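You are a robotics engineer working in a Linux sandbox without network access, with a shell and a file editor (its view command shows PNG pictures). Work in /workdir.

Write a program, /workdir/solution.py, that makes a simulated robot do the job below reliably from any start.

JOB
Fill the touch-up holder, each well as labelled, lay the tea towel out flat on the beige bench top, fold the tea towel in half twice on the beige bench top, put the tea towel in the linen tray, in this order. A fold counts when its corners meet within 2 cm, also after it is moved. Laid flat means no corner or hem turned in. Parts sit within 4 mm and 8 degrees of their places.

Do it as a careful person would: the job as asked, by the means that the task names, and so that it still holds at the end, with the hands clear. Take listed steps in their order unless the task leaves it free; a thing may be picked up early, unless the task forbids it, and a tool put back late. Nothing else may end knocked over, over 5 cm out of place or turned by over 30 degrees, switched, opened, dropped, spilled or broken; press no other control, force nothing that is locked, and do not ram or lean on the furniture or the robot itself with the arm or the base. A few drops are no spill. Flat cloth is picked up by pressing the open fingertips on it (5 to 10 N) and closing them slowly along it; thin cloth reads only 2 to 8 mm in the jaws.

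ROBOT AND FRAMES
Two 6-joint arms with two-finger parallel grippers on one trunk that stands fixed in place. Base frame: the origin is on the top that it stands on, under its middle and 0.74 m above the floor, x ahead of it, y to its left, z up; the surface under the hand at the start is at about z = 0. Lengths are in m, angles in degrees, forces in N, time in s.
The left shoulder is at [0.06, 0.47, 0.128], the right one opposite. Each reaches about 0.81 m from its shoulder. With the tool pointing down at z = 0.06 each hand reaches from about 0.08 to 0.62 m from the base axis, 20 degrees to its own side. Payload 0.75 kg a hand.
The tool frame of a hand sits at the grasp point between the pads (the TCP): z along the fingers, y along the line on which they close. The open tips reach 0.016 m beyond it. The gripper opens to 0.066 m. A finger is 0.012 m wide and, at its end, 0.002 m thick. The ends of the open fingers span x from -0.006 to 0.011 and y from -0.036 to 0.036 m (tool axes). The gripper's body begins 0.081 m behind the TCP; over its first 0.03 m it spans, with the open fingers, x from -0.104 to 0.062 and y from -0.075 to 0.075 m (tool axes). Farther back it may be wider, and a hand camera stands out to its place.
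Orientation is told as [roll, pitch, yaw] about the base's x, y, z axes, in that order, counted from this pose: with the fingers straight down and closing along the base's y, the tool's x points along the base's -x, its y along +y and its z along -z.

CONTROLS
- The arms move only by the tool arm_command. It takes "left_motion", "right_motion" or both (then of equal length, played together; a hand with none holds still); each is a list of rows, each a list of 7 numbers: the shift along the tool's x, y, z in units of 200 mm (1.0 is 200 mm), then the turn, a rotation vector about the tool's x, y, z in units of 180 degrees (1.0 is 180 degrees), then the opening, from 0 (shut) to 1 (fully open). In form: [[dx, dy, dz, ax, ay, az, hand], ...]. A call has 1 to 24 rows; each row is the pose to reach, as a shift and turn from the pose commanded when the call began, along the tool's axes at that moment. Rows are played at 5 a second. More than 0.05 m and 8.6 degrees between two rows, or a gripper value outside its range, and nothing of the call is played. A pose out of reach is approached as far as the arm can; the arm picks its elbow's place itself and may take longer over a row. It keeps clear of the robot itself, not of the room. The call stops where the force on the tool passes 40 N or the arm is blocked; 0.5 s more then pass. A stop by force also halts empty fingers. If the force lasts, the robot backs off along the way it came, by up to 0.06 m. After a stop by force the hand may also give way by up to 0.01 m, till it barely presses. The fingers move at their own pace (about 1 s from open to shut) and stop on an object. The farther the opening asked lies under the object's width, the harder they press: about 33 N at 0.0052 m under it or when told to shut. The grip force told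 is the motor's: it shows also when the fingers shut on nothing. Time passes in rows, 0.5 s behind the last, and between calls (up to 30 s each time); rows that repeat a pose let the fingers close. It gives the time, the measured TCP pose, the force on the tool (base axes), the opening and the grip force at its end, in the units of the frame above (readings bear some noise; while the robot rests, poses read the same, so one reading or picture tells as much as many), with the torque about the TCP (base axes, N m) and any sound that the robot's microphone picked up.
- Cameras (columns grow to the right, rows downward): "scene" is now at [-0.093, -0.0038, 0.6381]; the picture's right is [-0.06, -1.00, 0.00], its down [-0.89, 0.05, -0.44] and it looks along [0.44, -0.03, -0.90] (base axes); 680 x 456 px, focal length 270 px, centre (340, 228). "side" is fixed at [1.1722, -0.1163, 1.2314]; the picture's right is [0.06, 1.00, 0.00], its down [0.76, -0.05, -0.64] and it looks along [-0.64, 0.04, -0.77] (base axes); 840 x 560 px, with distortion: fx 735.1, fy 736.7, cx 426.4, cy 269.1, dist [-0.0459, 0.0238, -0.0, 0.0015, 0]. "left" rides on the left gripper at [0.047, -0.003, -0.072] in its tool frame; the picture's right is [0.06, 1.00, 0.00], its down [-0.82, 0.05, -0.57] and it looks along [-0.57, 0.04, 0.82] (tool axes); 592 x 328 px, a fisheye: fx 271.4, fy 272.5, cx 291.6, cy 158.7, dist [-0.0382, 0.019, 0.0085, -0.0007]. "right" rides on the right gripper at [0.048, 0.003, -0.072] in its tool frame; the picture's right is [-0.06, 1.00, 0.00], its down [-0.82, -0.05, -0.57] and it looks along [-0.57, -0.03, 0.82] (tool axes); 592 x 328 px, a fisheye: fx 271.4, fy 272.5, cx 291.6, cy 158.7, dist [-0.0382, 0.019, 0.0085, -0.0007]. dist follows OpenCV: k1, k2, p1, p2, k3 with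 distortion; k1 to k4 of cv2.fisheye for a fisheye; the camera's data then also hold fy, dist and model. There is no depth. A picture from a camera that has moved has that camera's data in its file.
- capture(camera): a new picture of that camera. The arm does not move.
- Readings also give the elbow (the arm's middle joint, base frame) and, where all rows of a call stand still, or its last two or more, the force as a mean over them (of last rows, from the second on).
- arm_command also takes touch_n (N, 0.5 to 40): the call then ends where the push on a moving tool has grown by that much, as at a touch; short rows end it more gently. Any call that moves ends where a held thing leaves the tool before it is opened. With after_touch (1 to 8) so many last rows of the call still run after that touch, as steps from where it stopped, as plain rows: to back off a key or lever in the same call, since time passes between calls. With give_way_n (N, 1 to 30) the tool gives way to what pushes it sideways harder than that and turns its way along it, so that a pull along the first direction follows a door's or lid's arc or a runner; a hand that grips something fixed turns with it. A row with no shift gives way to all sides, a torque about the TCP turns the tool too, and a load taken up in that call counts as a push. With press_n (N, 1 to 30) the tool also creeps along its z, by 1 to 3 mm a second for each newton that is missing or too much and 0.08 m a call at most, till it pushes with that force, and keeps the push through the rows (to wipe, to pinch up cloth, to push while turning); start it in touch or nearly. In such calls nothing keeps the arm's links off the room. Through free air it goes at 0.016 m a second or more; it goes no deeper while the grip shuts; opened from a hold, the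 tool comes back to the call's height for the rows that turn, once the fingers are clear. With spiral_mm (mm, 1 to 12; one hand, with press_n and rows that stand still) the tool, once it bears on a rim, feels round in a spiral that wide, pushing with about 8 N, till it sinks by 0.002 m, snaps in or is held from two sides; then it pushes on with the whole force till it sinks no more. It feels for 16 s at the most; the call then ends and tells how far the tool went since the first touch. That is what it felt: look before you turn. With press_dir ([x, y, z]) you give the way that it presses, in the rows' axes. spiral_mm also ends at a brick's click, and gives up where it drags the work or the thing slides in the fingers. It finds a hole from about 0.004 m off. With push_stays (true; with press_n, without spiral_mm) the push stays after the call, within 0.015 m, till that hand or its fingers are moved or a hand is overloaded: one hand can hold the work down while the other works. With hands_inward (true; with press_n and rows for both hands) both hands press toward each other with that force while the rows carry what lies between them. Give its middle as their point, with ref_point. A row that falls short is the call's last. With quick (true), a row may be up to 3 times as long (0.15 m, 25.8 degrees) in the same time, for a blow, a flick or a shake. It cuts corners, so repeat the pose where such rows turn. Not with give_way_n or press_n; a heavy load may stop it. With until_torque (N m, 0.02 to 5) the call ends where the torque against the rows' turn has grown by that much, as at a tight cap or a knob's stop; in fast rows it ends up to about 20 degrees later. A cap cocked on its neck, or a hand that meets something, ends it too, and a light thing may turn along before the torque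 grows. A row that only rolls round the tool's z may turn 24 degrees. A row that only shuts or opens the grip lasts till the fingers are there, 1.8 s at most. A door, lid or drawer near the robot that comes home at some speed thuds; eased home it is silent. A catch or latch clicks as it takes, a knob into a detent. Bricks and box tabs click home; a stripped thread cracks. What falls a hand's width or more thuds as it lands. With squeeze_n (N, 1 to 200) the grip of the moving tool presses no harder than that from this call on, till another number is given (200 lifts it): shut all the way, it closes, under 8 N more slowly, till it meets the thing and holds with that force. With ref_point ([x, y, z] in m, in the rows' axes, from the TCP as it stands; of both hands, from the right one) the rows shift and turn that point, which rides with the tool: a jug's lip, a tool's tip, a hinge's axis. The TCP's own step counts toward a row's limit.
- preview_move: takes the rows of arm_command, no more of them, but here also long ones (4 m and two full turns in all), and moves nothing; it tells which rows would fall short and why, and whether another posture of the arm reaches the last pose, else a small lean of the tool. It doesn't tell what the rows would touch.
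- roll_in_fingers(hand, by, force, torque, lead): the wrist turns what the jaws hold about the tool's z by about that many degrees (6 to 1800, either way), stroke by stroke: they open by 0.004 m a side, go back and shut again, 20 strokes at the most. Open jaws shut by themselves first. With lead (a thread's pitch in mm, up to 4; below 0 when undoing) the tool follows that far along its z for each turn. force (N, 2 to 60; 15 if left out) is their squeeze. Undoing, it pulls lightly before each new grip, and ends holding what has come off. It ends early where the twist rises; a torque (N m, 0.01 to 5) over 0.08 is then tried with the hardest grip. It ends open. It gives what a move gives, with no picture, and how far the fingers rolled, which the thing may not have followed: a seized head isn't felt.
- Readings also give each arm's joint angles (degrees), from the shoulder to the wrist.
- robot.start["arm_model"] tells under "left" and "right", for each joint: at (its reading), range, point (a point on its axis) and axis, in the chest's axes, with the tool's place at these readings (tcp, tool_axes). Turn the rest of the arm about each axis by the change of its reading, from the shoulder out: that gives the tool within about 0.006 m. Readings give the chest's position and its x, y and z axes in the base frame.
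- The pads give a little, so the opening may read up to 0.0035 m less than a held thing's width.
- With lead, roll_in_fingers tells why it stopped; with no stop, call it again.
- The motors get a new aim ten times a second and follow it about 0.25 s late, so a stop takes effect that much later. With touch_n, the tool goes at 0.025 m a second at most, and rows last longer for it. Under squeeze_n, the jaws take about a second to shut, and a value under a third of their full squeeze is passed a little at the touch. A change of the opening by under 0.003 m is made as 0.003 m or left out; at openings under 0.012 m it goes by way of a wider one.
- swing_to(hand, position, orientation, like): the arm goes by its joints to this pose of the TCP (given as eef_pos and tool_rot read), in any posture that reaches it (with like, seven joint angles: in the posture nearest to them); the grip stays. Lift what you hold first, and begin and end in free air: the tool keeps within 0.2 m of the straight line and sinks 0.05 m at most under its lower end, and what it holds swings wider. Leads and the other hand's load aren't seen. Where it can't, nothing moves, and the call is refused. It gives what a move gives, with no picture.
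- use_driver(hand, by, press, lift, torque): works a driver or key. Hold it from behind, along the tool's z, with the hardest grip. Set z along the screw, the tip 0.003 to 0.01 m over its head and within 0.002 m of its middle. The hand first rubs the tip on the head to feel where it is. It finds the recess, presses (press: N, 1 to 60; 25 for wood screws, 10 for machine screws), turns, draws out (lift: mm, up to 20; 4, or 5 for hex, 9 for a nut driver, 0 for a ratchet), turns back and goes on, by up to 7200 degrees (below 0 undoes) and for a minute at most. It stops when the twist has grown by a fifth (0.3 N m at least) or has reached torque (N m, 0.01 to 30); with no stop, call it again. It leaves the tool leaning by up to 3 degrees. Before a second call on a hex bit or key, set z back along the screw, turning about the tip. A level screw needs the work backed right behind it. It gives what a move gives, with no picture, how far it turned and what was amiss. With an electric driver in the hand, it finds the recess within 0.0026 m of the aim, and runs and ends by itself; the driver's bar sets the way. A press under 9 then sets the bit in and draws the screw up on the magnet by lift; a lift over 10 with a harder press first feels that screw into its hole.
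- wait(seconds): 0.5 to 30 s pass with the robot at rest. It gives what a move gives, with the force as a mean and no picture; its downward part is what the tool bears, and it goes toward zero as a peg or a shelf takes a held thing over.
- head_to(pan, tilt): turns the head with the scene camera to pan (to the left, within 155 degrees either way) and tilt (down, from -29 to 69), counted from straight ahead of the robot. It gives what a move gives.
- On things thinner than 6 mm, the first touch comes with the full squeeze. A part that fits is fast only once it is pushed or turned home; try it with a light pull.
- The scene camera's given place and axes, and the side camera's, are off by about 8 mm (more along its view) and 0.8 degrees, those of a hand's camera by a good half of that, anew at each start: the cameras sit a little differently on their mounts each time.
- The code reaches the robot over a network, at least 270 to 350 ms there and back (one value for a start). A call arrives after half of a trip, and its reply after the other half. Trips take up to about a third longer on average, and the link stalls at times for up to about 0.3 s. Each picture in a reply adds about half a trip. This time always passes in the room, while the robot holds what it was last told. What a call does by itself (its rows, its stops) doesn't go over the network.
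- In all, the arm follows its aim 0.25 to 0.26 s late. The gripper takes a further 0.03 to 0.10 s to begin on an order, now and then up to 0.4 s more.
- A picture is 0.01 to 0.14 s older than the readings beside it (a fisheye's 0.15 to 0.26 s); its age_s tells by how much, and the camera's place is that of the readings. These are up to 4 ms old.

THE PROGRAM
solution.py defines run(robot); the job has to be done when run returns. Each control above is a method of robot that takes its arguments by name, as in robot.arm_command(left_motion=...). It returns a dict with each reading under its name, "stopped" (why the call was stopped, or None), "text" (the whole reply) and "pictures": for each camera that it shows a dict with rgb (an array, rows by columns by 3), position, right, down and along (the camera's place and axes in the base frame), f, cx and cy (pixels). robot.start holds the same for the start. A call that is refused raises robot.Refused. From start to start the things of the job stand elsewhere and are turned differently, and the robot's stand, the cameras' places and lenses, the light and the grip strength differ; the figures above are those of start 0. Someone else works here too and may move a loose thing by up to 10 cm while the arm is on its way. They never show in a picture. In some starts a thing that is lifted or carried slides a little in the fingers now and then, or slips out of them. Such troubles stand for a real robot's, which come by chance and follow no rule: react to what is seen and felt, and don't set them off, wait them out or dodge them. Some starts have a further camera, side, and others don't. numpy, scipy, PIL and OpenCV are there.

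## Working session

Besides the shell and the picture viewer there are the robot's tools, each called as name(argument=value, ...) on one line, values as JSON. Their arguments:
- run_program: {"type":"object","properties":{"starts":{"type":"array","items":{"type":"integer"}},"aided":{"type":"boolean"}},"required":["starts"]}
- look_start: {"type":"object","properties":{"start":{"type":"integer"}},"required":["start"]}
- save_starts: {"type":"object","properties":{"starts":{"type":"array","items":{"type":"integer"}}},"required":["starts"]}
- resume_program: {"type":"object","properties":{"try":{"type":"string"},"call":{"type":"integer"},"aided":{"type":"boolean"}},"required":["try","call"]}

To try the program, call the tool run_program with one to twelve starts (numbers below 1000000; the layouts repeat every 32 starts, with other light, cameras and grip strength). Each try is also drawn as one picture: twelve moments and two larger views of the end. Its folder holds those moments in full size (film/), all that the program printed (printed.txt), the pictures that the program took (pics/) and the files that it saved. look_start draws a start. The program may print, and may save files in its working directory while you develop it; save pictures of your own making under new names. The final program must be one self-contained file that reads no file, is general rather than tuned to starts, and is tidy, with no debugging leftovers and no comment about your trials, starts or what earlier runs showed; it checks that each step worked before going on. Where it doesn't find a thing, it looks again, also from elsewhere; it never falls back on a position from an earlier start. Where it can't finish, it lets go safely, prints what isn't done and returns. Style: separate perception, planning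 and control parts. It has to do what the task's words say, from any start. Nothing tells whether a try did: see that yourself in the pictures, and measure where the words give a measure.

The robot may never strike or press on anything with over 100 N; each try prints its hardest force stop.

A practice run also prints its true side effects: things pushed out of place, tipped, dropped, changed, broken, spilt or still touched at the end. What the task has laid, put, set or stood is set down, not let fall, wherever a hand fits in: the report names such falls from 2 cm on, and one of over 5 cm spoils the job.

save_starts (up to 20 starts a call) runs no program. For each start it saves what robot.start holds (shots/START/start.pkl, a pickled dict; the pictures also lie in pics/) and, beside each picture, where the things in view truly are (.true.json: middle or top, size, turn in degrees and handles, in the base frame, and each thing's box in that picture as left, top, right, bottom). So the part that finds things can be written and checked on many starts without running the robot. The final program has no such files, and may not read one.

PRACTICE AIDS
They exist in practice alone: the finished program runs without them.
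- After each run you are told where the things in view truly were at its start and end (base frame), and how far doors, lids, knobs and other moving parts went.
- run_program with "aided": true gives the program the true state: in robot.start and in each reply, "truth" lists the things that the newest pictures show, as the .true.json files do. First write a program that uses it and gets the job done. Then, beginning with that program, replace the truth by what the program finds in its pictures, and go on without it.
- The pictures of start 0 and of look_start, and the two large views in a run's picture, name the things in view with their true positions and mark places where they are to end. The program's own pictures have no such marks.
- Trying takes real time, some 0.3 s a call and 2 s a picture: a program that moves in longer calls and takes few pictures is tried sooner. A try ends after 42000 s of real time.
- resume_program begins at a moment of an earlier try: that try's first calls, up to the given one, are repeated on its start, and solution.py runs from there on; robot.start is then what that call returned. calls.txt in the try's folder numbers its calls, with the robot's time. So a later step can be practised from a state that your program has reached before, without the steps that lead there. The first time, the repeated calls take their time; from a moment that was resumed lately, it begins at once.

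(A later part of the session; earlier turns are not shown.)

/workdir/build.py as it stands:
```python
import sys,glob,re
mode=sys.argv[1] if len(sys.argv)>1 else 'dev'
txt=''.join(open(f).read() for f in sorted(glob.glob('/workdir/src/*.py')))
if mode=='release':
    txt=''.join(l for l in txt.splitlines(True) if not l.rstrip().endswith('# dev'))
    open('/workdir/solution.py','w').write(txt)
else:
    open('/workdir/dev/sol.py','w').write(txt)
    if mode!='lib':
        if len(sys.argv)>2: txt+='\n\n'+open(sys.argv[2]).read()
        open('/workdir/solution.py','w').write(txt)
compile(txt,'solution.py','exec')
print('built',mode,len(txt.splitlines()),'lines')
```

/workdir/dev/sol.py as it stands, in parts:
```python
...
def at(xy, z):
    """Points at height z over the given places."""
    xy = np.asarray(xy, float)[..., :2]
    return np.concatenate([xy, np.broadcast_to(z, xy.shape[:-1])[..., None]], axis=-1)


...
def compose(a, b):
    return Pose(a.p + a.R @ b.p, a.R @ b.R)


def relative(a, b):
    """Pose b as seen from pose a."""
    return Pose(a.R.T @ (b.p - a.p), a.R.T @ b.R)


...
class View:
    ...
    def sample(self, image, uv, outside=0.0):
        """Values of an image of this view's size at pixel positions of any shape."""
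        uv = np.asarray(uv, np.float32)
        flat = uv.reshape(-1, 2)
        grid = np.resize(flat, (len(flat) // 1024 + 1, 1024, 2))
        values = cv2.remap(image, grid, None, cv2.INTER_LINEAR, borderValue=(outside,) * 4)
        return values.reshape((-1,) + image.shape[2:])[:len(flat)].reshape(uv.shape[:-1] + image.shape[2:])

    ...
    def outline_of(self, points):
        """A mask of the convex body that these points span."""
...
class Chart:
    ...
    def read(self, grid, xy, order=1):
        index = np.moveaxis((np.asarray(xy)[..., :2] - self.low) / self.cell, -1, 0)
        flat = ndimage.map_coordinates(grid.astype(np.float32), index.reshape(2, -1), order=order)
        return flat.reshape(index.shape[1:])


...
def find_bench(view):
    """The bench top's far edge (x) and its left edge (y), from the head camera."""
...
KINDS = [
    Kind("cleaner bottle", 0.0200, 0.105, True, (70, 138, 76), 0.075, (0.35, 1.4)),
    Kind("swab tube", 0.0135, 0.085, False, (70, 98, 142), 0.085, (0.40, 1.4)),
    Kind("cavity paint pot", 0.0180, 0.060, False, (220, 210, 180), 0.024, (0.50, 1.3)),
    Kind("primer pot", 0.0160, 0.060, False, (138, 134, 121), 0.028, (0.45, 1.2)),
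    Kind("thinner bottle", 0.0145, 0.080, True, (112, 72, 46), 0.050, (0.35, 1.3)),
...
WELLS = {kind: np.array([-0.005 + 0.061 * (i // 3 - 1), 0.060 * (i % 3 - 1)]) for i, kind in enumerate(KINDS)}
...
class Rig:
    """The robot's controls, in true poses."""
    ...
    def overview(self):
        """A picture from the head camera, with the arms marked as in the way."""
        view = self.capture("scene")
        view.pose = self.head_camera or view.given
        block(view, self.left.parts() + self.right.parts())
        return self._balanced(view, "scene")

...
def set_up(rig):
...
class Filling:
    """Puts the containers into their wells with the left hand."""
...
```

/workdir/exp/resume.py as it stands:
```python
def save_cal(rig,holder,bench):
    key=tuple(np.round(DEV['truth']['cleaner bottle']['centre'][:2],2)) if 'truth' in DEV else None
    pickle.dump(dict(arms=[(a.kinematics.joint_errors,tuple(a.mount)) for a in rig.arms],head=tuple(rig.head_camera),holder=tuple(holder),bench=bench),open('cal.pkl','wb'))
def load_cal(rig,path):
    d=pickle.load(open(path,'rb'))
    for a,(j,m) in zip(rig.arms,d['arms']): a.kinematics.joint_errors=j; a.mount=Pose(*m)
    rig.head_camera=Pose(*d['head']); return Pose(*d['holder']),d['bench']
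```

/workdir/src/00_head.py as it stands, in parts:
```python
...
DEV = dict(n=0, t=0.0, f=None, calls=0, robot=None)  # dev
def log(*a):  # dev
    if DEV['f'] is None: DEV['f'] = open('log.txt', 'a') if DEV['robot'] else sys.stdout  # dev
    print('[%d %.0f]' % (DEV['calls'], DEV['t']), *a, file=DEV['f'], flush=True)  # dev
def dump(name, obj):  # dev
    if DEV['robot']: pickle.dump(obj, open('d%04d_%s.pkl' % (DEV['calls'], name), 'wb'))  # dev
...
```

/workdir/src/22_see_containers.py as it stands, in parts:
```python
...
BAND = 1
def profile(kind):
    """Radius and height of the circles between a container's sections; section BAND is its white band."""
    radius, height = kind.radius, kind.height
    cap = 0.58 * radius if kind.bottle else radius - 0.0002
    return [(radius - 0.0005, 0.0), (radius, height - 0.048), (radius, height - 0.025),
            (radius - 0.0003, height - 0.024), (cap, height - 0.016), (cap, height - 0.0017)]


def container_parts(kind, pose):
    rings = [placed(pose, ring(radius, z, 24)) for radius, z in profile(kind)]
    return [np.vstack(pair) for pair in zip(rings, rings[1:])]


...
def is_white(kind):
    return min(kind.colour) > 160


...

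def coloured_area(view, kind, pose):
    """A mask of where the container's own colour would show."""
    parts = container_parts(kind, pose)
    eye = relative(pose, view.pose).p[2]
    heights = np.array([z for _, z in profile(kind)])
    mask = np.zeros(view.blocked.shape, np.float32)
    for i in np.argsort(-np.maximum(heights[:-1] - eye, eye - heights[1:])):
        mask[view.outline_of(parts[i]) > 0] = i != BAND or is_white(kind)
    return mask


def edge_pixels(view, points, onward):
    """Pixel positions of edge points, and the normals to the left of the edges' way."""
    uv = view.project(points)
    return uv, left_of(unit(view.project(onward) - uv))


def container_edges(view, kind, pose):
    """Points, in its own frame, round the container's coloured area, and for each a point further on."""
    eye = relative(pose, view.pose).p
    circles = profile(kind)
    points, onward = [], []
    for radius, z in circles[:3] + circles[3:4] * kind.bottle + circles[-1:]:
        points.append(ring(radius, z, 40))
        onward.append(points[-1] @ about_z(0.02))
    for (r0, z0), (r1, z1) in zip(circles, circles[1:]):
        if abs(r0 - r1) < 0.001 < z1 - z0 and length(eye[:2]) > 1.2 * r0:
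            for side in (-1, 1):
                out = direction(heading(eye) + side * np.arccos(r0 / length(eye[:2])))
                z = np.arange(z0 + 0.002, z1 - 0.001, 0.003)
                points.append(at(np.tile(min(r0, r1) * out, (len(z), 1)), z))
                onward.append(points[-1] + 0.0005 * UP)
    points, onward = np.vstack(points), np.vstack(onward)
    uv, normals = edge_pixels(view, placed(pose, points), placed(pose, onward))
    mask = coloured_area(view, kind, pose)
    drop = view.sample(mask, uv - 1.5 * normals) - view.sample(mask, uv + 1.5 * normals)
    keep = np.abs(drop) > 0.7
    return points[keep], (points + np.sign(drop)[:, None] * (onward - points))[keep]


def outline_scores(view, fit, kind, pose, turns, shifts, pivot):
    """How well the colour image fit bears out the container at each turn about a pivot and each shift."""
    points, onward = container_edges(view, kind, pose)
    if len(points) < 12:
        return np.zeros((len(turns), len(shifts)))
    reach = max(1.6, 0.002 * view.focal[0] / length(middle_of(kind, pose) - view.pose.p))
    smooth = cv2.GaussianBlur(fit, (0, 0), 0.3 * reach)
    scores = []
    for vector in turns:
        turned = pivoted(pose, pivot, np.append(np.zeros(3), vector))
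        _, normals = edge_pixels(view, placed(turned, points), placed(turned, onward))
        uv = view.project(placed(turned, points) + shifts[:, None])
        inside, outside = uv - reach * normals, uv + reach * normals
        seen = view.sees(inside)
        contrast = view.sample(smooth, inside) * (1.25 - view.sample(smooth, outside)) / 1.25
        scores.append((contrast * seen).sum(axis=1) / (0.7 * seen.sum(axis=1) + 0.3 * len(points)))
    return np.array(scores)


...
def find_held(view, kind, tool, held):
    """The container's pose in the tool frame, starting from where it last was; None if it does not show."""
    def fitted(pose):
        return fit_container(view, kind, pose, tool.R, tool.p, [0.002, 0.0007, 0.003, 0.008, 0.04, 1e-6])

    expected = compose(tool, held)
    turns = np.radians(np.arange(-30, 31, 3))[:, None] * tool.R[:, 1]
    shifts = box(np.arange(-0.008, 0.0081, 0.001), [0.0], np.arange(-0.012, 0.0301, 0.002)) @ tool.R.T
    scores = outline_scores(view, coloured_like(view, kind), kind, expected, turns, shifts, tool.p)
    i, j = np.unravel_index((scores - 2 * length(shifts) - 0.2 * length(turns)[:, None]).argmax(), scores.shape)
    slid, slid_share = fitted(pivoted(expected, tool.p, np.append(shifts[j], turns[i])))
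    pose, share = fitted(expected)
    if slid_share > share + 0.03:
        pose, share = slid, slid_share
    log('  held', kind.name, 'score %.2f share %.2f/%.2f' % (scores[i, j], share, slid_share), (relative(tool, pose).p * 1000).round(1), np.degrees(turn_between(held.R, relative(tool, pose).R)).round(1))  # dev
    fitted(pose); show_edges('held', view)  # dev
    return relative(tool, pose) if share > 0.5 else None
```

View /workdir/start0/pics/000_side.png

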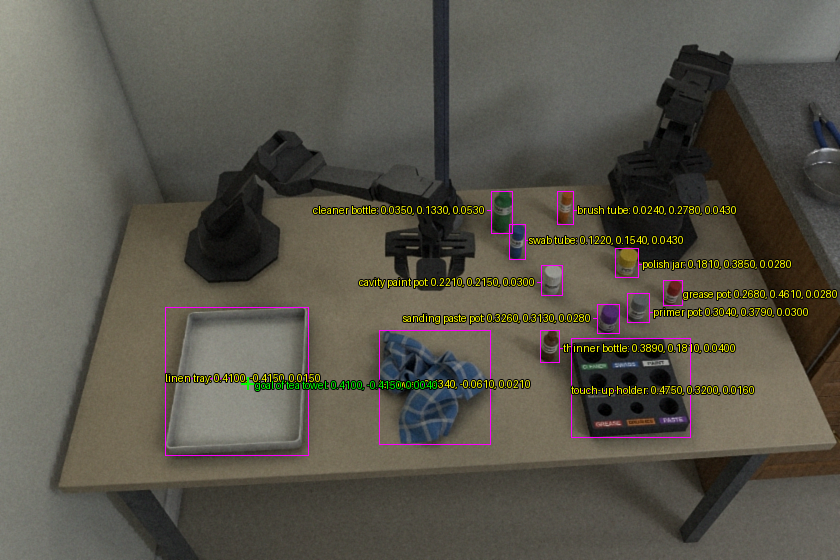

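```bash
cd /workdir; cat dev/util.py dev/mv.py exp/common.py; ls runs/013_start12 | head -80; cat runs/013_start12/log.txt | sed -n 30,140p
```

```text
import sys; sys.path.insert(0,'/workdir/dev')
from sol import *
import json,glob
NAMES=['cleaner bottle', 'swab tube', 'cavity paint pot', 'primer pot', 'thinner bottle', 'polish jar', 'grease pot', 'brush tube', 'sanding paste pot']
def start(s):
    st=pickle.load(open(f'/workdir/shots/{s}/start.pkl','rb')); th={}
    for f in glob.glob(f'/workdir/shots/{s}/pics/*.true.json'):
        for t in json.load(open(f))['things']: th[t['name']]=t
    return st,th
def rpy(v): return Rotation.from_euler('xyz',v,degrees=True).as_matrix()@FINGERS_DOWN
def montage(ims,cols,path='/workdir/tmp/a.png',scale=1,bgr=False):
    ims=[np.ascontiguousarray(i if i.ndim==3 else np.dstack([i]*3)) for i in ims]
    H=max(i.shape[0] for i in ims); W=max(i.shape[1] for i in ims)
    ims=[np.pad(i,((0,H-i.shape[0]),(0,W-i.shape[1]),(0,0))) for i in ims]
    while len(ims)%cols: ims.append(ims[0]*0)
    M=np.vstack([np.hstack(ims[i:i+cols]) for i in range(0,len(ims),cols)])
    if scale!=1: M=cv2.resize(M,None,fx=scale,fy=scale,interpolation=cv2.INTER_AREA if scale<1 else cv2.INTER_CUBIC)
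    cv2.imwrite(path,M if bgr else M[...,::-1])
def mkview(d):
    v=View.__new__(View)
    for k,x in d.items(): setattr(v,k,Pose(*x) if isinstance(x,tuple) else x)
    b=bench_colour_in(v); balance(v,BENCH_COLOUR if b is None else b); return v
KN={k.name:k for k in KINDS}
import sys,glob,cv2,numpy as np
sys.path.insert(0,'/workdir/dev')
from util import montage
# usage: mv.py cols scale glob...
cols=int(sys.argv[1]); sc=float(sys.argv[2]); fs=[f for g in sys.argv[3:] for f in sorted(glob.glob(g))]
ims=[]
for f in fs:
    im=cv2.imread(f); im=cv2.resize(im,None,fx=sc,fy=sc,interpolation=cv2.INTER_AREA if sc<1 else cv2.INTER_CUBIC)
    cv2.putText(im,f.split('/')[-1][:-4],(3,14),0,0.5,(0,255,255),1); ims.append(im)
montage(ims,cols,bgr=True); print(len(ims))
def snapall(rig, name, cams=('side',)):
    ims=[]
    for c in cams:
        try:
            im=rig.capture(c).rgb
            ims.append(im[20:480,150:700] if c=='side' else im)
        except Exception as e: pass
    H=max(i.shape[0] for i in ims)
    show(name, np.hstack([np.pad(i,((0,H-i.shape[0]),(0,0),(0,0))) for i in ims]))
    t=DEV['truth'].get('tea towel')
    c=np.array(t['own_corners'])
    log(name,'own',t['own_corners'],'open',t['lies_open'],'top',t['top_z'],'sides',length(c-np.roll(c,-1,0)).round(3),'diag',length(c[:2]-c[2:]).round(3))
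    return c
def state(a): log(a.side,'pos',a.read.p,'err',(a.read.p-a.command.p)*1000,'F',a.force,'gap',a.gap)
def azimuth(a,p): return heading(np.asarray(p)[:2]-a.kinematics.shoulder[:2])
def reach(a,p,yaw=None,least=0):
    p=np.array(p,float); az=azimuth(a,p); yaw=az if yaw is None else yaw
    for lean in np.radians(np.arange(least,100,2.5)):
        pose=Pose(p,pointing_down(yaw,lean,az))
        if a.kinematics.margin(pose)>0.05: return pose
    raise Trouble('out of reach %s'%p)
def line(a,p,q,n=6,yaw=None,least=0): return [reach(a,np.array(p)+t*(np.array(q)-p),yaw,least) for t in np.linspace(0,1,n+1)[1:]]
def pinch0(rig,a,xy,yaw,gap=0.035,press=6):
    g=reach(a,at(xy,0.1),yaw)
    rig.move(a,g,gap=gap); rig.regain_command(a)
    rig.move(a,Pose(at(xy,0.035),g.R))
    rig.move(a,Pose(at(xy,0.0),g.R),touch_n=5); state(a)
    rig.grip([a],0.0,rows=8,press_n=press); state(a)
    rig.shift(a,[0,0,0.05]); rig.regain_command(a); state(a)
def park(rig,a):
    rig.move(a,Pose(at(a.aim.p,max(0.15,a.aim.p[2])),a.aim.R),reach(a,[0.3,a.kinematics.shoulder[1]*0.9,0.25]))
def near_yaw(a,xy,yaw,period=np.pi): az=azimuth(a,xy); return az+wrap(yaw-az,period)
cal.pkl
calls.txt
film
film.png
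log.txt
pics
printed.txt
solution.py
v0009_cal.jpg
v0011_cal.jpg
v0013_cal.jpg
v0015_cal.jpg
v0017_cal.jpg
v0019_cal.jpg
v0021_cal.jpg
v0026_cal.jpg
v0028_cal.jpg
v0030_cal.jpg
v0032_cal.jpg
v0034_cal.jpg
v0036_cal.jpg
v0038_cal.jpg
v0047_over.jpg
v0052_held.jpg
v0054_held.jpg
v0054_holder.jpg
v0056_held.jpg
v0056_holder.jpg
v0064_seated.jpg
v0070_over.jpg
v0075_held.jpg
v0077_held.jpg
v0077_holder.jpg
v0079_held.jpg
v0079_holder.jpg
v0094_seated.jpg
v0099_over.jpg
v0104_held.jpg
v0106_held.jpg
v0106_holder.jpg
v0108_held.jpg
v0108_holder.jpg
v0118_held.jpg
v0118_holder.jpg
v0129_held.jpg
v0129_holder.jpg
v0146_held.jpg
v0146_holder.jpg
[28 46]   calibration 9 rms [0.3 0.2 0.2 0.2 0.4 0.1 0.2 0.4 0.2]
[30 49] sighting right [0.3427 0.1506 0.138 ] [-3. -3.  0.] 0.47656122
[30 49]   holder fit [-2.5 -2.3  0.9] [ 0.21 -0.18  0.17] fits 392 of 440 hold 164.8
[30 49]   calibration 10 rms [0.3 0.2 0.2 0.2 0.4 0.1 0.2 0.3 0.3 0.2]
[32 53] sighting right [0.3122 0.1247 0.1942] [0. 0. 0.] 0.45849404
[32 53]   holder fit [-1.1 -0.6  0.7] [ 0.05 -0.01  0.13] fits 380 of 443 hold 157.4
[32 53]   calibration 11 rms [0.3 0.2 0.2 0.2 0.4 0.1 0.2 0.3 0.4 0.2 0.2]
[34 56] sighting right [0.4308 0.0711 0.1831] [0. 0. 0.] 0.6333272
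[34 56]   holder fit [ 0.5 -0.6  0.6] [ 0.25 -0.34  0.19] fits 427 of 468 hold 151.1
[34 56]   calibration 12 rms [0.3 0.2 0.2 0.2 0.4 0.1 0.2 0.2 0.4 0.2 0.2 0.3]
[36 59] sighting right [0.4354 0.0969 0.1688] [-0.  0.  0.] 0.6686893
[36 59]   holder fit [-0.  -0.4 -0.6] [ 0.14 -0.22  0.15] fits 431 of 456 hold 155.8
[36 59]   calibration 13 rms [0.3 0.2 0.2 0.2 0.4 0.1 0.2 0.2 0.3 0.2 0.3 0.3 0.3]
[38 62] sighting right [0.4464 0.0927 0.138 ] [-0.  0.  0.] 0.6871644
[38 62]   holder fit [ 0.  -0.3 -0.3] [ 0.16 -0.19  0.08] fits 436 of 464 hold 151.7
[38 62]   calibration 14 rms [0.3 0.2 0.2 0.2 0.4 0.2 0.2 0.2 0.3 0.2 0.3 0.2 0.3 0.3]
[38 62] right joint errors [ 0.9574  0.1008 -0.1181 -2.8507 -0.0483 -3.4356] mount [ 0.0565  0.003  -0.0793] holder [0.477  0.2679 0.    ] -0.1803622829662805
[40 68] holder search [0.462 0.258 0.   ] 0.0 0.549315
[40 68]   holder fit [-14.1  -6.   15.4] [ 0.16 -0.78 -0.02] fits 391 of 444 hold 163.2
[40 68]   holder fit [-10.1  -4.5  10.9] [ 0.4  -1.13 -0.05] fits 383 of 444 hold 163.5
[40 68] SETUP DONE [0.612 0.632]
[42 71] holder search [0.48 0.27 0.  ] 0.0 0.54578614
[42 71]   holder fit [-1.7 -0.2  4.9] [-0.23  0.13  0.13] fits 387 of 444 hold 163.2
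[42 71] survey cleaner bottle [0.2788 0.1969 0.    ] 0.53
[42 71] survey swab tube [0.2054 0.1162 0.    ] 0.42
[42 71] survey cavity paint pot [0.0468 0.1724 0.    ] 0.68
[42 71] survey primer pot [0.3021 0.2784 0.    ] 0.54
[42 71] survey thinner bottle [0.291  0.0057 0.    ] 0.80
[42 71] survey polish jar [0.0753 0.3447 0.    ] 0.77
[42 71] survey grease pot [0.0982 0.2684 0.    ] 0.63
[42 71] survey brush tube [0.2238 0.3841 0.    ] 0.64
[42 71] survey sanding paste pot [0.205  0.4623 0.    ] 0.57
[44 77]   near polish jar [ 0.0754  0.3443 -0.0007] 0.96 0.85 True
[44 77]   near grease pot [ 0.0991  0.2683 -0.0002] 0.68 0.84 True
[44 77] TAKE polish jar [0.0758 0.3414 0.0465] clearance 0.011 [  7.   8. -83.]
[47 81]   over [0.1483 0.3277 0.1816] 0.98 0.65
[49 85]   at grasp [ 0.1965 -0.4529  0.2131]
[52 88]   held polish jar score 0.89 share 0.78/0.76 [-5.   0.3 46. ] [-0.1 -0.5 -0. ]
[54 93]   held polish jar score 0.90 share 0.82/0.82 [-4.6  0.3 44.6] [ 0.  -0.9 -0. ]
[54 93]   holder fit [-0.2 -0.   0.3] [-0.09  0.06 -0.07] fits 193 of 216 hold 66.8
[56 95]   held polish jar score 0.91 share 0.81/0.81 [-4.5  0.3 44.4] [-0.   0.2  0. ]
[56 95]   holder fit [ 0.5 -0.1 -0.5] [-0.03  0.07  0.05] fits 196 of 216 hold 69.5
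[57 97]   line [ 0.4  0.4 15.2]
[58 98]   line [ 0.3  0.3 10.7]
[59 99]   line [-0.1  0.3  8.1]
[60 100]   line [-0.1  0.3  4.9]
[61 103]    stopped: stopped in row 1 (left hand): the force on the tool changed by as much as was asked; the commanded pose now lies on the row's line, as far along as the tool got
[61 103]   down [  0.4  -1.1 -24.9] [1.7 0.1 2.4]
[64 106]   seated [-0.1 -1.   1.3] 0.88 0.96
[67 111]   near cavity paint pot [0.0458 0.1699 0.0001] 0.76 0.81 True
[67 111]   near grease pot [ 0.0989  0.2687 -0.0002] 0.84 0.81 True
[67 111] TAKE grease pot [0.0994 0.2658 0.047 ] clearance 0.055 [  0.   0. -79.]
[70 116]   over [-0.0574  0.5393  0.8683] 0.84 0.85
[72 119]   at grasp [ 0.4451 -0.0774 -0.6718]
[75 122]   held grease pot score 0.61 share 0.68/0.59 [ 2.8  0.1 45.1] [ 0.1 -0.   0. ]
[77 127]   held grease pot score 0.61 share 0.76/0.71 [ 2.9  0.1 45.3] [-0.   0.4  0. ]
[77 127]   holder fit [-0.2  0.1  0.5] [ 0.    0.01 -0.08] fits 160 of 167 hold 57.6
[79 130]   held grease pot score 0.65 share 0.81/0.43 [ 3.3  0.3 45.5] [-0.2  0.8  0. ]
[79 130]   holder fit [-0.1  0.1 -0.3] [ 0.03 -0.04  0.05] fits 142 of 147 hold 52.1
[80 131]   line [-1.7  1.3  3.1]
[81 133]   line [-0.2  0.4  4.3]
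[82 134]   line [ 0.4 -0.5  8.5]
[83 135]   line [0.7 0.9 7.7]
[84 136]   line [0.6 1.1 4.7]
[86 139]   line [-0.7  1.1 14.1]
[87 140]   line [-0.5 -0.3  8.4]
[88 141]   line [-0.4 -0.3  6.4]
[89 142]   line [-0.2  0.5  1.9]
[90 144]   down [ -0.5  -0.3 -22. ] [ 1.5 -0.9  2.5]
[91 145]   on down [  0.5  -0.6 -26.1] [-3.3  2.1  6.9]
[94 148]   seated [ 0.2 -0.7  1.6] 0.94 0.80
[96 153]   near sanding paste pot [ 0.2054  0.4626 -0.001 ] 0.92 0.48 True
[96 153]   near brush tube [ 0.2236  0.3836 -0.0002] 0.67 0.87 True
[96 153] TAKE sanding paste pot [0.2082 0.4614 0.047 ] clearance 0.014 [  0.   0. -23.]
[99 157]   over [-1.5034  0.1593  0.7128] 0.84 0.66
[101 160]   at grasp [-0.1904 -0.1638  0.7754]
[104 163]   held sanding paste pot score 0.65 share 0.96/0.96 [-3.1  0.1 43.1] [  0.  -11.6  -0. ]
[106 167]   held sanding paste pot score 0.82 share 0.90/0.87 [-3.3  0.1 42.6] [-0.  -0.7  0. ]
[106 167]   holder fit [0.  0.3 0.3] [-0.06  0.03 -0.02] fits 158 of 184 hold 76.2
[108 170]   held sanding paste pot score 0.82 share 0.88/0.88 [-3.5  0.1 42.4] [ 0.1 -0.5  0. ]
[108 170]   holder fit [ 0.  -0.4 -0.2] [-0.01 -0.    0.04] fits 144 of 163 hold 65.9
[109 172]   line [-2.1  0.8 12.1]
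[110 173]   line [-0.5  0.3 10.6]
[111 174]   line [ 0.8 -0.7  9.5]
[112 175]   line [ 1.4 -0.5  4.7]
[113 176]   line [0.4 0.1 1.4]
[114 178]    stopped: stopped in row 1 (left hand): the force on the tool changed by as much as was asked; the commanded pose now lies on the row's line, as far along as the tool got
[114 178]   down [0.5 0.3 1.5] [-4.2  1.2 -0.8]
[118 182]   held sanding paste pot score 0.84 share 0.92/0.90 [-3.7  0.  42.1] [ 0.1 -0.4  0. ]
[118 182]   holder fit [ 0.   0.3 -0.1] [-0.01  0.01  0.01] fits 140 of 162 hold 63.2
[119 184]   line [-0.8  0.1 14.9]
[120 185]   line [ 0.2 -0.6 10.8]
[121 186]   line [-0.5  0.1  7.1]
[122 187]   line [-0.2  0.2  5.4]
[123 189]    stopped: stopped in row 1 (left hand): the force on the tool changed by as much as was asked; the commanded pose now lies on the row's line, as far along as the tool got
[123 189]   down [0.6 0.4 1.8] [-2.9  0.7  0. ]
[124 198]    stopped: stopped in row 2 (left hand): it sank and bears again, or is held from two sides; the commanded pose is now the measured one
[124 198]   spiral [  4.4  -0.9 -11.5] [-2.2  1.   1.5]
[125 199]    stopped: stopped in row 1 (left hand): the force on the tool changed by as much as was asked; the commanded pose now lies on the row's line, as far along as the tool got
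[125 199]   on down [  4.3  -1.  -11.7] [-3.6  2.1 -2.4]
[129 204]   held sanding paste pot score 0.83 share 0.88/0.88 [-3.6  0.  42.3] [0.  0.3 0. ]
[129 204]   holder fit [ 0.6 -0.7  0.3] [-0.04  0.   -0.16] fits 138 of 157 hold 61.7
[130 206]   line [-1.7  0.4  3.5]
[131 207]   line [-0.7 -0.1  7. ]
[132 208]   line [ 0.1 -0.2  8.1]
[133 209]   line [ 0.1 -1.1  8.4]
[134 210]   line [ 0.5 -0.7  6.1]
[136 213]   line [-0.3 -0.6 13.7]
[137 214]   line [-1.1  0.5  7.9]
[138 215]   line [-0.5  0.3  4.5]
[139 216]   line [-0.5  0.4  4.4]
```

```bash
cd /workdir; python3 - <<'EOF'
import re
p='src/22_see_containers.py'; s=open(p).read()
old=s[s.index('def coloured_area'):s.index('def edge_pixels')]
new='''def section_map(view, kind, pose):
    """For each pixel, which of the container's sections would show there; -1 beside it."""
    parts = container_parts(kind, pose)
    eye = relative(pose, view.pose).p[2]
    heights = np.array([z for _, z in profile(kind)])
    sections = np.full(view.blocked.shape, -1)
    for i in np.argsort(-np.maximum(heights[:-1] - eye, eye - heights[1:])):
        sections[view.outline_of(parts[i]) > 0] = i
    return sections


'''
s=s.replace(old,new)
s=s.replace('''def container_edges(view, kind, pose):
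    """Points, in its own frame, round the container's coloured area, and for each a point further on."""''','''def container_edges(view, kind, pose, with_band=False):
    """Points, in its own frame, round the container's coloured area, and for each a point further on."""''')
s=s.replace('''    mask = coloured_area(view, kind, pose)
    drop = view.sample(mask, uv - 1.5 * normals) - view.sample(mask, uv + 1.5 * normals)
    keep = np.abs(drop) > 0.7
''','''    sections = section_map(view, kind, pose)
    band = (sections == BAND) & (not is_white(kind))

    def drop_in(area):
        area = area.astype(np.float32)
        return view.sample(area, uv - 1.5 * normals) - view.sample(area, uv + 1.5 * normals)

    drop = drop_in((sections >= 0) & ~band)
    if with_band:
        drop = np.where((points[:, 2] >= circles[BAND][1]) & (np.abs(drop) <= 0.7), drop_in(band), drop)
    keep = np.abs(drop) > 0.7
''')
s=s.replace('''    points, onward = container_edges(view, kind, pose)
    if len(points) < 12:
        return pose, 0.0''','''    points, onward = container_edges(view, kind, pose, with_band=True)
    if len(points) < 12:
        return pose, 0.0''')
s=s.replace('''    expected = compose(tool, held)
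''','''    dump('held', dict(view=view_state(view), kind=kind.name, tool=tuple(tool), held=tuple(held), gap=DEV['rig'].left.gap, truth=DEV['truth'].get(kind.name))) if DEV['robot'] else 0  # dev
    expected = compose(tool, held)
''')
open(p,'w').write(s)
p='src/00_head.py'; s=open(p).read()
s+='''def view_state(v): return {k: (tuple(x) if isinstance(x, Pose) else x) for k, x in vars(v).items() if k != 'colour'}  # dev
'''
open(p,'w').write(s)
EOF
grep -n "coloured_area" -r src; cat > exp/e6.py <<'EOF'
exec(open('/workdir/exp/resume.py').read())
_fh=find_held
def find_held(view,kind,tool,held):
    _fh(view,kind,tool,held); return held
def run(robot):
    rig=Rig(robot)
    holder,view=set_up(rig); bench=find_bench(view); save_cal(rig,holder,bench); log('SETUP DONE',bench)
    f=Filling(rig,holder,bench); f.run(); save_cal(rig,f.holder,bench)
    rig.overview(); log('FILL DONE')
    for k in KINDS: 
        t=DEV['truth'][k.name]; log(k.name,((np.array(t['centre'])-DEV['truth']['touch-up holder']['centre']-at(WELLS[k],k.height/2-0.01))*1000).round(),t['tilt'])
EOF
python3 build.py dev exp/e6.py
```

```text
built dev 1513 lines
```

run_program(starts=[12,0], aided=true)

```text
start 12: the program ran to its end; ended at 446 s after 303 calls; force stops 0; side effects: none; picture: runs/014_start12/film.png
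truly, at the start (base frame, m): cleaner bottle middle [0.278, 0.198, 0.053], turned -26.0 degrees; swab tube middle [0.205, 0.117, 0.043], turned 102.0 degrees; cavity paint pot middle [0.044, 0.172, 0.03], turned -34.0 degrees; primer pot middle [0.297, 0.279, 0.03], turned 123.0 degrees; thinner bottle middle [0.292, 0.006, 0.04], turned -109.0 degrees; polish jar middle [0.073, 0.346, 0.028], turned -13.0 degrees; grease pot middle [0.097, 0.27, 0.028], turned -107.0 degrees; brush tube middle [0.221, 0.386, 0.043], turned 89.0 degrees; sanding paste pot middle [0.201, 0.464, 0.028], turned 146.0 degrees; tea towel middle [0.449, -0.078, 0.023], its own corners [[0.446, -0.103, 0.001], [0.33, -0.124, 0.013], [0.488, -0.009, 0.001], [0.555, -0.148, 0.001]], 23% lying open; beige bench top top [0.26, -0.07, 0.0], turned 90.0 degrees; tray top [0.41, -0.465, 0.004], turned 90.0 degrees; linen tray middle [0.41, -0.465, 0.015], turned 90.0 degrees; touch-up holder middle [0.475, 0.27, 0.016], turned 90.0 degrees
truly, at the end (base frame, m): cleaner bottle middle [0.41, 0.21, 0.059], turned -22.0 degrees; swab tube middle [0.409, 0.269, 0.049], turned 140.0 degrees; cavity paint pot middle [0.409, 0.33, 0.036], turned 37.0 degrees; primer pot middle [0.47, 0.211, 0.036], turned 149.0 degrees; thinner bottle middle [0.471, 0.27, 0.046], turned -91.0 degrees; polish jar middle [0.471, 0.331, 0.034], turned 51.0 degrees; grease pot middle [0.531, 0.211, 0.034], turned -57.0 degrees; brush tube middle [0.531, 0.271, 0.049], turned 94.0 degrees; sanding paste pot middle [0.53, 0.331, 0.034], turned 119.0 degrees; tea towel middle [0.449, -0.078, 0.023], its own corners [[0.446, -0.103, 0.001], [0.33, -0.124, 0.013], [0.488, -0.009, 0.001], [0.555, -0.148, 0.001]], 23%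 lying open; beige bench top top [0.26, -0.07, 0.0], turned 90.0 degrees; tray top [0.41, -0.465, 0.004], turned 90.0 degrees; linen tray middle [0.41, -0.465, 0.015], turned 90.0 degrees; steel parts dish middle [0.12, 0.76, 0.191], turned 90.0 degrees; touch-up holder middle [0.475, 0.27, 0.016], turned 90.0 degrees

start 0: the program crashed; ended at 192 s after 130 calls; force stops 0; side effects: tk primer is still touched; picture: runs/014_start0/film.png
truly, at the start (base frame, m): cleaner bottle middle [0.035, 0.133, 0.053], turned -175.0 degrees; swab tube middle [0.122, 0.154, 0.043], turned -133.0 degrees; cavity paint pot middle [0.221, 0.215, 0.03], turned 92.0 degrees; primer pot middle [0.304, 0.379, 0.03], turned -76.0 degrees; thinner bottle middle [0.389, 0.181, 0.04], turned 47.0 degrees; polish jar middle [0.181, 0.385, 0.028], turned 116.0 degrees; grease pot middle [0.268, 0.461, 0.028], turned -78.0 degrees; brush tube middle [0.024, 0.278, 0.043], turned 170.0 degrees; sanding paste pot middle [0.326, 0.313, 0.028], turned -26.0 degrees; tea towel middle [0.434, -0.061, 0.021], its own corners [[0.446, -0.108, 0.002], [0.314, -0.132, 0.01], [0.495, 0.01, 0.03], [0.559, -0.116, 0.001]], 22% lying open; beige bench top top [0.26, -0.02, 0.0], turned 90.0 degrees; tray top [0.41, -0.415, 0.004], turned 90.0 degrees; touch-up holder middle [0.475, 0.32, 0.016], turned 90.0 degrees; linen tray middle [0.41, -0.415, 0.015], turned 90.0 degrees
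truly, at the end (base frame, m): cleaner bottle middle [0.035, 0.133, 0.053], turned -175.0 degrees; swab tube middle [0.122, 0.154, 0.043], turned -133.0 degrees; cavity paint pot middle [0.221, 0.215, 0.03], turned 92.0 degrees; primer pot middle [0.305, 0.378, 0.03], turned -75.0 degrees; thinner bottle middle [0.389, 0.181, 0.04], turned 47.0 degrees; polish jar middle [0.469, 0.38, 0.034], turned 138.0 degrees; grease pot middle [0.532, 0.261, 0.034], turned -100.0 degrees; brush tube middle [0.024, 0.278, 0.043], turned 170.0 degrees; sanding paste pot middle [0.531, 0.38, 0.034], turned -5.0 degrees; tea towel middle [0.434, -0.061, 0.021], its own corners [[0.446, -0.108, 0.002], [0.314, -0.132, 0.01], [0.495, 0.01, 0.03], [0.559, -0.116, 0.001]], 22% lying open; beige bench top top [0.26, -0.02, 0.0], turned 90.0 degrees; tray top [0.41, -0.415, 0.004], turned 90.0 degrees; touch-up holder middle [0.475, 0.32, 0.016], turned 90.0 degrees; linen tray middle [0.41, -0.415, 0.015], turned 90.0 degrees
Traceback (most recent call last):
  File "solution.py", line 1510, in run
    f=Filling(rig,holder,bench); f.run(); save_cal(rig,f.holder,bench)
                                 ~~~~~^^
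  File "solution.py", line 1494, in run
    self.put(kind)
    ~~~~~~~~^^^^^^
  File "solution.py", line 1481, in put
    held = self.take(kind)
  File "solution.py", line 1382, in take
    self.check_grip(kind)
    ~~~~~~~~~~~~~~~^^^^^^
  File "solution.py", line 1388, in check_grip
    raise Trouble(f"the {kind.name} is not in the fingers")
<run_path>.Trouble: the cavity paint pot is not in the fingers
```

```bash
cd /workdir; grep -E "held|TAKE|down|spiral|seated|TROUBLE|DONE|over" runs/014_start12/log.txt | cut -c1-150; echo; grep -v -E "holder fit|calibration|sighting" runs/014_start0/log.txt | cut -c1-150 | tail -75
```

```text
[40 67] SETUP DONE [0.612 0.632]
[44 76] TAKE polish jar [0.0758 0.342  0.0465] clearance 0.011 [  7.   8. -83.]
[47 80]   over [ 0.1213 -0.0871 -0.1961] 0.97 0.74
[52 86]   held polish jar score 0.90 share 0.82/0.76 [-4.7 -0.1 45.3] [-0.  -0.5 -0. ]
[54 91]   held polish jar score 0.89 share 0.85/0.85 [-4.4  0.1 44.8] [ 0.  -1.1 -0. ]
[56 93]   held polish jar score 0.89 share 0.85/0.88 [-4.2  0.  44.4] [ 0.1 -0.7  0. ]
[62 102]   down [  0.6   0.7 -27.2] [ 0.3 -0.4  0.7]
[65 106]   seated [-0.1  0.8  1.4] 0.89 0.86
[68 111] TAKE grease pot [0.0994 0.2658 0.0475] clearance 0.049 [ -7.  -8. -79.]
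[71 115]   over [0.232  0.5177 1.0038] 0.72 0.77
[76 122]   held grease pot score 0.67 share 0.78/0.53 [10.7  0.1 44.3] [ 0.1 -0.1 -0. ]
[78 127]   held grease pot score 0.63 share 0.72/0.54 [10.7  0.2 44.4] [ 0.  0. -0.]
[80 129]   held grease pot score 0.62 share 0.91/0.55 [11.2  0.2 44.3] [-0.   0.7  0. ]
[86 138]   down [ -0.    0.4 -26.2] [-1.1  1.2  0.1]
[89 141]   seated [-0.8  0.8  2. ] 0.81 0.65
[92 146] TAKE sanding paste pot [0.2075 0.4609 0.047 ] clearance 0.015 [  0.   0. -23.]
[95 151]   over [-4.1967 -5.1131  0.0316] 0.00 0.02
[95 151] TROUBLE the sanding paste pot is not where it was
[99 159] TAKE cavity paint pot [0.0462 0.1682 0.047 ] clearance 0.024 [ -0.  -0. -93.]
[102 163]   over [-0.2249  0.1482  0.4208] 0.91 0.84
[107 170]   held cavity paint pot score 0.75 share 0.89/0.89 [ 2.7  0.1 44.5] [-0.1  0.8  0. ]
[109 175]   held cavity paint pot score 0.61 share 0.79/0.76 [ 3.  -0.2 43.8] [ 0.1  0.3 -0. ]
[111 177]   held cavity paint pot score 0.50 share 0.90/0.92 [ 3.3  0.1 43. ] [-0.  -0.5  0. ]
[122 192]   down [  1.5  -0.6 -21.6] [1.  0.8 1.3]
[123 194]   on down [  0.7  -0.3 -26.1] [-0.6  1.1  9.5]
[126 197]   seated [0.  0.3 1.9] 0.72 0.84
[128 200] TAKE primer pot [0.3016 0.2746 0.047 ] clearance 0.017 [  0.   0. -59.]
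[131 204]   over [-0.9503  0.4028  0.9713] 0.65 0.69
[136 212]   held primer pot score 0.41 share 0.92/0.48 [ 2.8  0.3 45.4] [-0.1  0.1  0. ]
[138 215]   held primer pot score 0.55 share 0.92/0.90 [ 3.2  0.2 45.5] [0.  0.6 0. ]
[140 218]   held primer pot score 0.55 share 0.85/0.86 [ 3.3  0.2 45.5] [-0.   0.7  0. ]
[152 233]   down [  1.6  -0.4 -13.7] [-0.7 -0.4  2.2]
[153 235]   on down [  0.3   1.  -26.3] [-6.7  4.8  5. ]
[156 238]   seated [-1.   1.5  2. ] 0.63 0.71
[158 242] TAKE thinner bottle [0.2944 0.0022 0.047 ] clearance 0.064 [  0.   0. -63.]
[161 246]   over [0.2042 0.0441 1.2894] 0.74 0.82
[166 253]   held thinner bottle score 0.61 share 0.80/0.80 [ 3.9 -0.2 45.6] [ 0.3 -0.   0. ]
[168 257]   held thinner bottle score 0.58 share 0.76/0.76 [ 4.3  0.1 45.8] [0.  0.5 0. ]
[170 260]   held thinner bottle score 0.58 share 0.73/0.73 [ 4.4  0.2 45.8] [-0.1  0.5  0. ]
[175 267]   down [-1.4  0.4 -5.7] [-1.7  1.3 -2.3]
[176 269]   on down [  1.1  -0.6 -18.5] [-1.2  0.5  2.2]
[179 272]   seated [0.2 0.1 5.1] 0.74 0.80
[182 277] TAKE swab tube [0.2078 0.1128 0.065 ] clearance 0.034 [  0.   0. -68.]
[185 280]   over [-0.1331  0.1394  0.6669] 0.52 0.84
[190 287]   held swab tube score 0.51 share 0.92/0.92 [ 2.6  0.1 63.4] [-0.   0.1  0. ]
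[192 291]   held swab tube score 0.52 share 0.87/0.84 [ 2.9 -0.1 63.5] [ 0.2  0.4 -0. ]
[194 294]   held swab tube score 0.61 share 0.90/0.90 [ 3.1  0.1 63.4] [0.  0.5 0. ]
[205 309]   down [  0.3  -0.6 -19.8] [ 1.9 -0.3  1.9]
[206 310]   on down [  0.1  -0.5 -25.9] [-1.   2.1 10.2]
[209 314]   seated [-0.9 -0.4  1.9] 0.62 0.79
[211 317] TAKE brush tube [0.2261 0.3825 0.065 ] clearance 0.014 [  0.   0. -28.]
[214 321]   over [-0.3273  0.4176  0.8963] 0.59 0.80
[219 328]   held brush tube score 0.59 share 0.93/0.45 [ 3.2  0.7 62.2] [-0.7  0.1  0. ]
[221 332]   held brush tube score 0.73 share 0.87/0.88 [ 3.7  0.3 62.4] [-0.4  0.5 -0. ]
[223 335]   held brush tube score 0.74 share 0.85/0.85 [ 3.8  0.6 62.4] [-0.6  0.6  0. ]
[228 342]   down [  0.4  -0.2 -21.8] [ 0.6 -0.2  1.6]
[229 344]   on down [  1.2   0.1 -26.1] [-1.4  0.8  0. ]
[232 347]   seated [-0.8  1.1  3.4] 0.62 0.72
[235 352] TAKE cleaner bottle [0.2815 0.1946 0.063 ] clearance 0.068 [  0.   0. -51.]
[238 355]   over [-0.4352  0.4355  2.3563] 0.60 0.86
[243 364]   held cleaner bottle score 0.37 share 0.74/0.65 [ 1.6  0.  60.7] [ 0.1 -0.7  0. ]
[245 367]   held cleaner bottle score 0.50 share 0.81/0.83 [ 2.8  0.2 60.6] [0.1 0.1 0. ]
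[247 369]   held cleaner bottle score 0.53 share 0.85/0.83 [ 2.8  0.2 60.6] [0.1 0.1 0. ]
[258 384]   down [-1.2 -0.3 -3.6] [-1.4  1.7 -2.1]
[262 388]   held cleaner bottle score 0.54 share 0.83/0.83 [ 2.9  0.2 60.6] [0.1 0.2 0. ]
[273 402]   down [  0.8  -0.1 -15.3] [-1.   0.   1.2]
[274 404]   on down [  1.    0.3 -26.1] [0.8 0.6 3.4]
[277 408]   seated [ 0.2 -0.3  4.4] 0.68 0.89
[280 413] TAKE sanding paste pot [0.1981 0.4105 0.047 ] clearance 0.019 [  0.   0. -23.]
[283 416]   over [-0.4103  0.763   0.9787] 0.88 0.67
[288 423]   held sanding paste pot score 0.68 share 0.75/0.41 [ 3.4  0.  46.2] [0.1 0.  0. ]
[290 427]   held sanding paste pot score 0.61 share 0.78/0.75 [ 4.   0.  46.1] [ 0.1  0.9 -0. ]
[292 430]   held sanding paste pot score 0.62 share 0.80/0.76 [ 4.2  0.1 46.1] [-0.   1.2 -0. ]
[297 437]   down [  0.1   0.1 -26.5] [ 1.  -0.1  2.5]
[300 441]   seated [-2.2  1.4  2.2] 0.82 0.74
[303 445] FILL DONE

[38 62] right joint errors [ 0.1604 -0.3163  0.0751 -0.1951  0.7164  3.0388] mount [ 0.0488  0.0032 -0.0765] holder [0.4725 0.3199 0.    ] -0.03576587
[40 68] holder search [0.498 0.348 0.   ] 0.0 0.50954294
[40 68] SETUP DONE [0.608 0.56 ]
[42 70] holder search [0.474 0.318 0.   ] 0.0 0.52574617
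[42 70] survey cleaner bottle [0.0296 0.1315 0.    ] 0.68
[42 70] survey swab tube [0.119  0.1547 0.    ] 0.47
[42 70] survey cavity paint pot [0.2198 0.2158 0.    ] 0.65
[42 70] survey primer pot [0.3047 0.3827 0.    ] 0.58
[42 70] survey thinner bottle [0.3862 0.1792 0.    ] 0.77
[42 70] survey polish jar [0.1761 0.3853 0.    ] 0.70
[42 70] survey grease pot [0.2669 0.4656 0.    ] 0.47
[42 70] survey brush tube [0.0182 0.2765 0.    ] 0.83
[42 70] survey sanding paste pot [0.3253 0.3137 0.    ] 0.78
[44 75]   near grease pot [ 0.2666  0.4616 -0.0005] 0.42 0.79 True
[44 75]   near primer pot [0.302  0.3781 0.0004] 0.50 0.81 True
[44 75]   near polish jar [ 0.1786  0.3842 -0.001 ] 0.94 0.68 True
[44 75] TAKE polish jar [0.181  0.3825 0.047 ] clearance 0.019 [  0.   0. -36.]
[47 79]   over [-0.6143  0.7903  0.421 ] 0.94 0.67
[49 83]   at grasp [ 0.2447 -0.6844  0.357 ]
[52 86]   held polish jar score 0.67 share 0.77/0.77 [ 3.4  0.3 45.7] [0.1 0.5 0. ]
[54 90]   held polish jar score 0.69 share 0.73/0.73 [ 4.8  0.3 45.3] [ 0.   2.3 -0. ]
[56 92]   held polish jar score 0.69 share 0.66/0.67 [ 4.9  0.3 45. ] [-0.   2.1  0. ]
[57 94]   line [ 1.  -0.  14.5]
[58 95]   line [ 0.5  0.4 11.1]
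[59 96]   line [-0.1  0.4  8.3]
[60 97]   line [-0.5  0.4  5.4]
[61 98]   line [0.1 0.4 2.3]
[62 100]    stopped: stopped in row 1 (left hand): the force on the tool changed by as much as was asked; the commanded pose now lies on the row's lin
[62 100]   down [ -1.3   0.4 -26.7] [-2.6  0.4 -0.8]
[65 104]   seated [-2.8  0.2  2.1] 0.87 0.81
[68 108]   near grease pot [ 0.2655  0.4609 -0.0004] 0.83 0.75 True
[68 108]   near primer pot [0.302  0.3776 0.0001] 0.40 0.64 True
[68 108] TAKE grease pot [0.2685 0.4608 0.047 ] clearance 0.029 [ 0.  0. -3.]
[71 112]   over [-0.0182  0.4696  1.1474] 0.76 0.79
[73 115]   at grasp [-0.8947 -0.0403 -0.4617]
[76 118]   held grease pot score 0.67 share 0.82/0.25 [ 2.5  0.1 44.8] [0.1 0.3 0. ]
[78 122]   held grease pot score 0.58 share 0.84/0.83 [ 3.1  0.3 45.1] [-0.   1.4  0. ]
[80 124]   held grease pot score 0.59 share 0.82/0.81 [ 3.1  0.4 45.1] [-0.1  1.5  0. ]
[81 126]   line [-0.1 -0.7 15.2]
[82 127]   line [ 0.  -0.3 10.7]
[83 128]   line [ 0.2 -0.   3.9]
[84 129]   line [-0.1  0.1  3.4]
[85 132]   down [  0.8   0.6 -24.4] [ 1.9 -0.4  1.2]
[88 135]   seated [0.1 0.3 2. ] 0.89 0.68
[90 138]   near sanding paste pot [ 0.3245  0.3122 -0.0008] 0.91 0.78 True
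[90 138]   near cavity paint pot [0.3058 0.3898 0.    ] 0.57 0.60 False
[90 138]   near primer pot [ 0.3015  0.3805 -0.0001] 0.86 0.57 True
[90 138] TAKE sanding paste pot [0.3271 0.3107 0.047 ] clearance 0.027 [  0.   0. -31.]
[93 142]   over [-0.5324  0.8495  0.7145] 0.85 0.71
[95 146]   at grasp [-0.0868  0.0373  0.3898]
[98 148]   held sanding paste pot score 0.62 share 0.78/0.77 [ 3.2  0.5 45.8] [-0.   0.3  0. ]
[100 152]   held sanding paste pot score 0.62 share 0.81/0.42 [ 3.8  0.7 46.2] [-0.2  1.3  0. ]
[102 154]   held sanding paste pot score 0.61 share 0.83/0.42 [ 3.7  0.9 46.2] [-0.3  1.2  0. ]
[103 156]   line [-1.   0.4 11.7]
[104 157]   line [-0.  -0.1 11. ]
[105 158]   line [-0.2 -0.2  9.4]
[106 159]   line [-1.   0.2  5.3]
[107 160]   line [0.1 0.6 3.6]
[109 163]   line [-0.7  0.3 13.6]
[110 164]   line [0.3 0.2 8.3]
[111 165]   line [-0.1 -0.2  7.7]
[112 166]   line [ 0.3 -0.6  6.7]
[113 168]   line [ 0.1 -0.7  5.8]
[115 170]   line [-1.   0.1 13.1]
[116 171]   line [ 0.7 -0.1 10.1]
[117 172]   line [-0.3  0.3  7.2]
[118 173]   line [0.1 0.4 6.2]
[119 176]   down [  1.5  -0.3 -23. ] [ 1.5 -0.2  2.1]
[122 179]   seated [0.1 0.2 3. ] 0.79 0.66
[124 183]   near cavity paint pot [0.305  0.385  0.0003] 0.71 0.57 True
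[124 183]   near primer pot [0.3031 0.381  0.    ] 0.93 0.70 True
[124 183] TAKE cavity paint pot [0.3065 0.3876 0.047 ] clearance 0.010 [ 0.  0. 61.]
[127 187]   over [-0.4177 -1.4159  0.3175] 0.55 0.37
[129 191]   at grasp [ 1.164  -0.1626 -0.27  ]
[130 192] TROUBLE the cavity paint pot is not in the fingers
```

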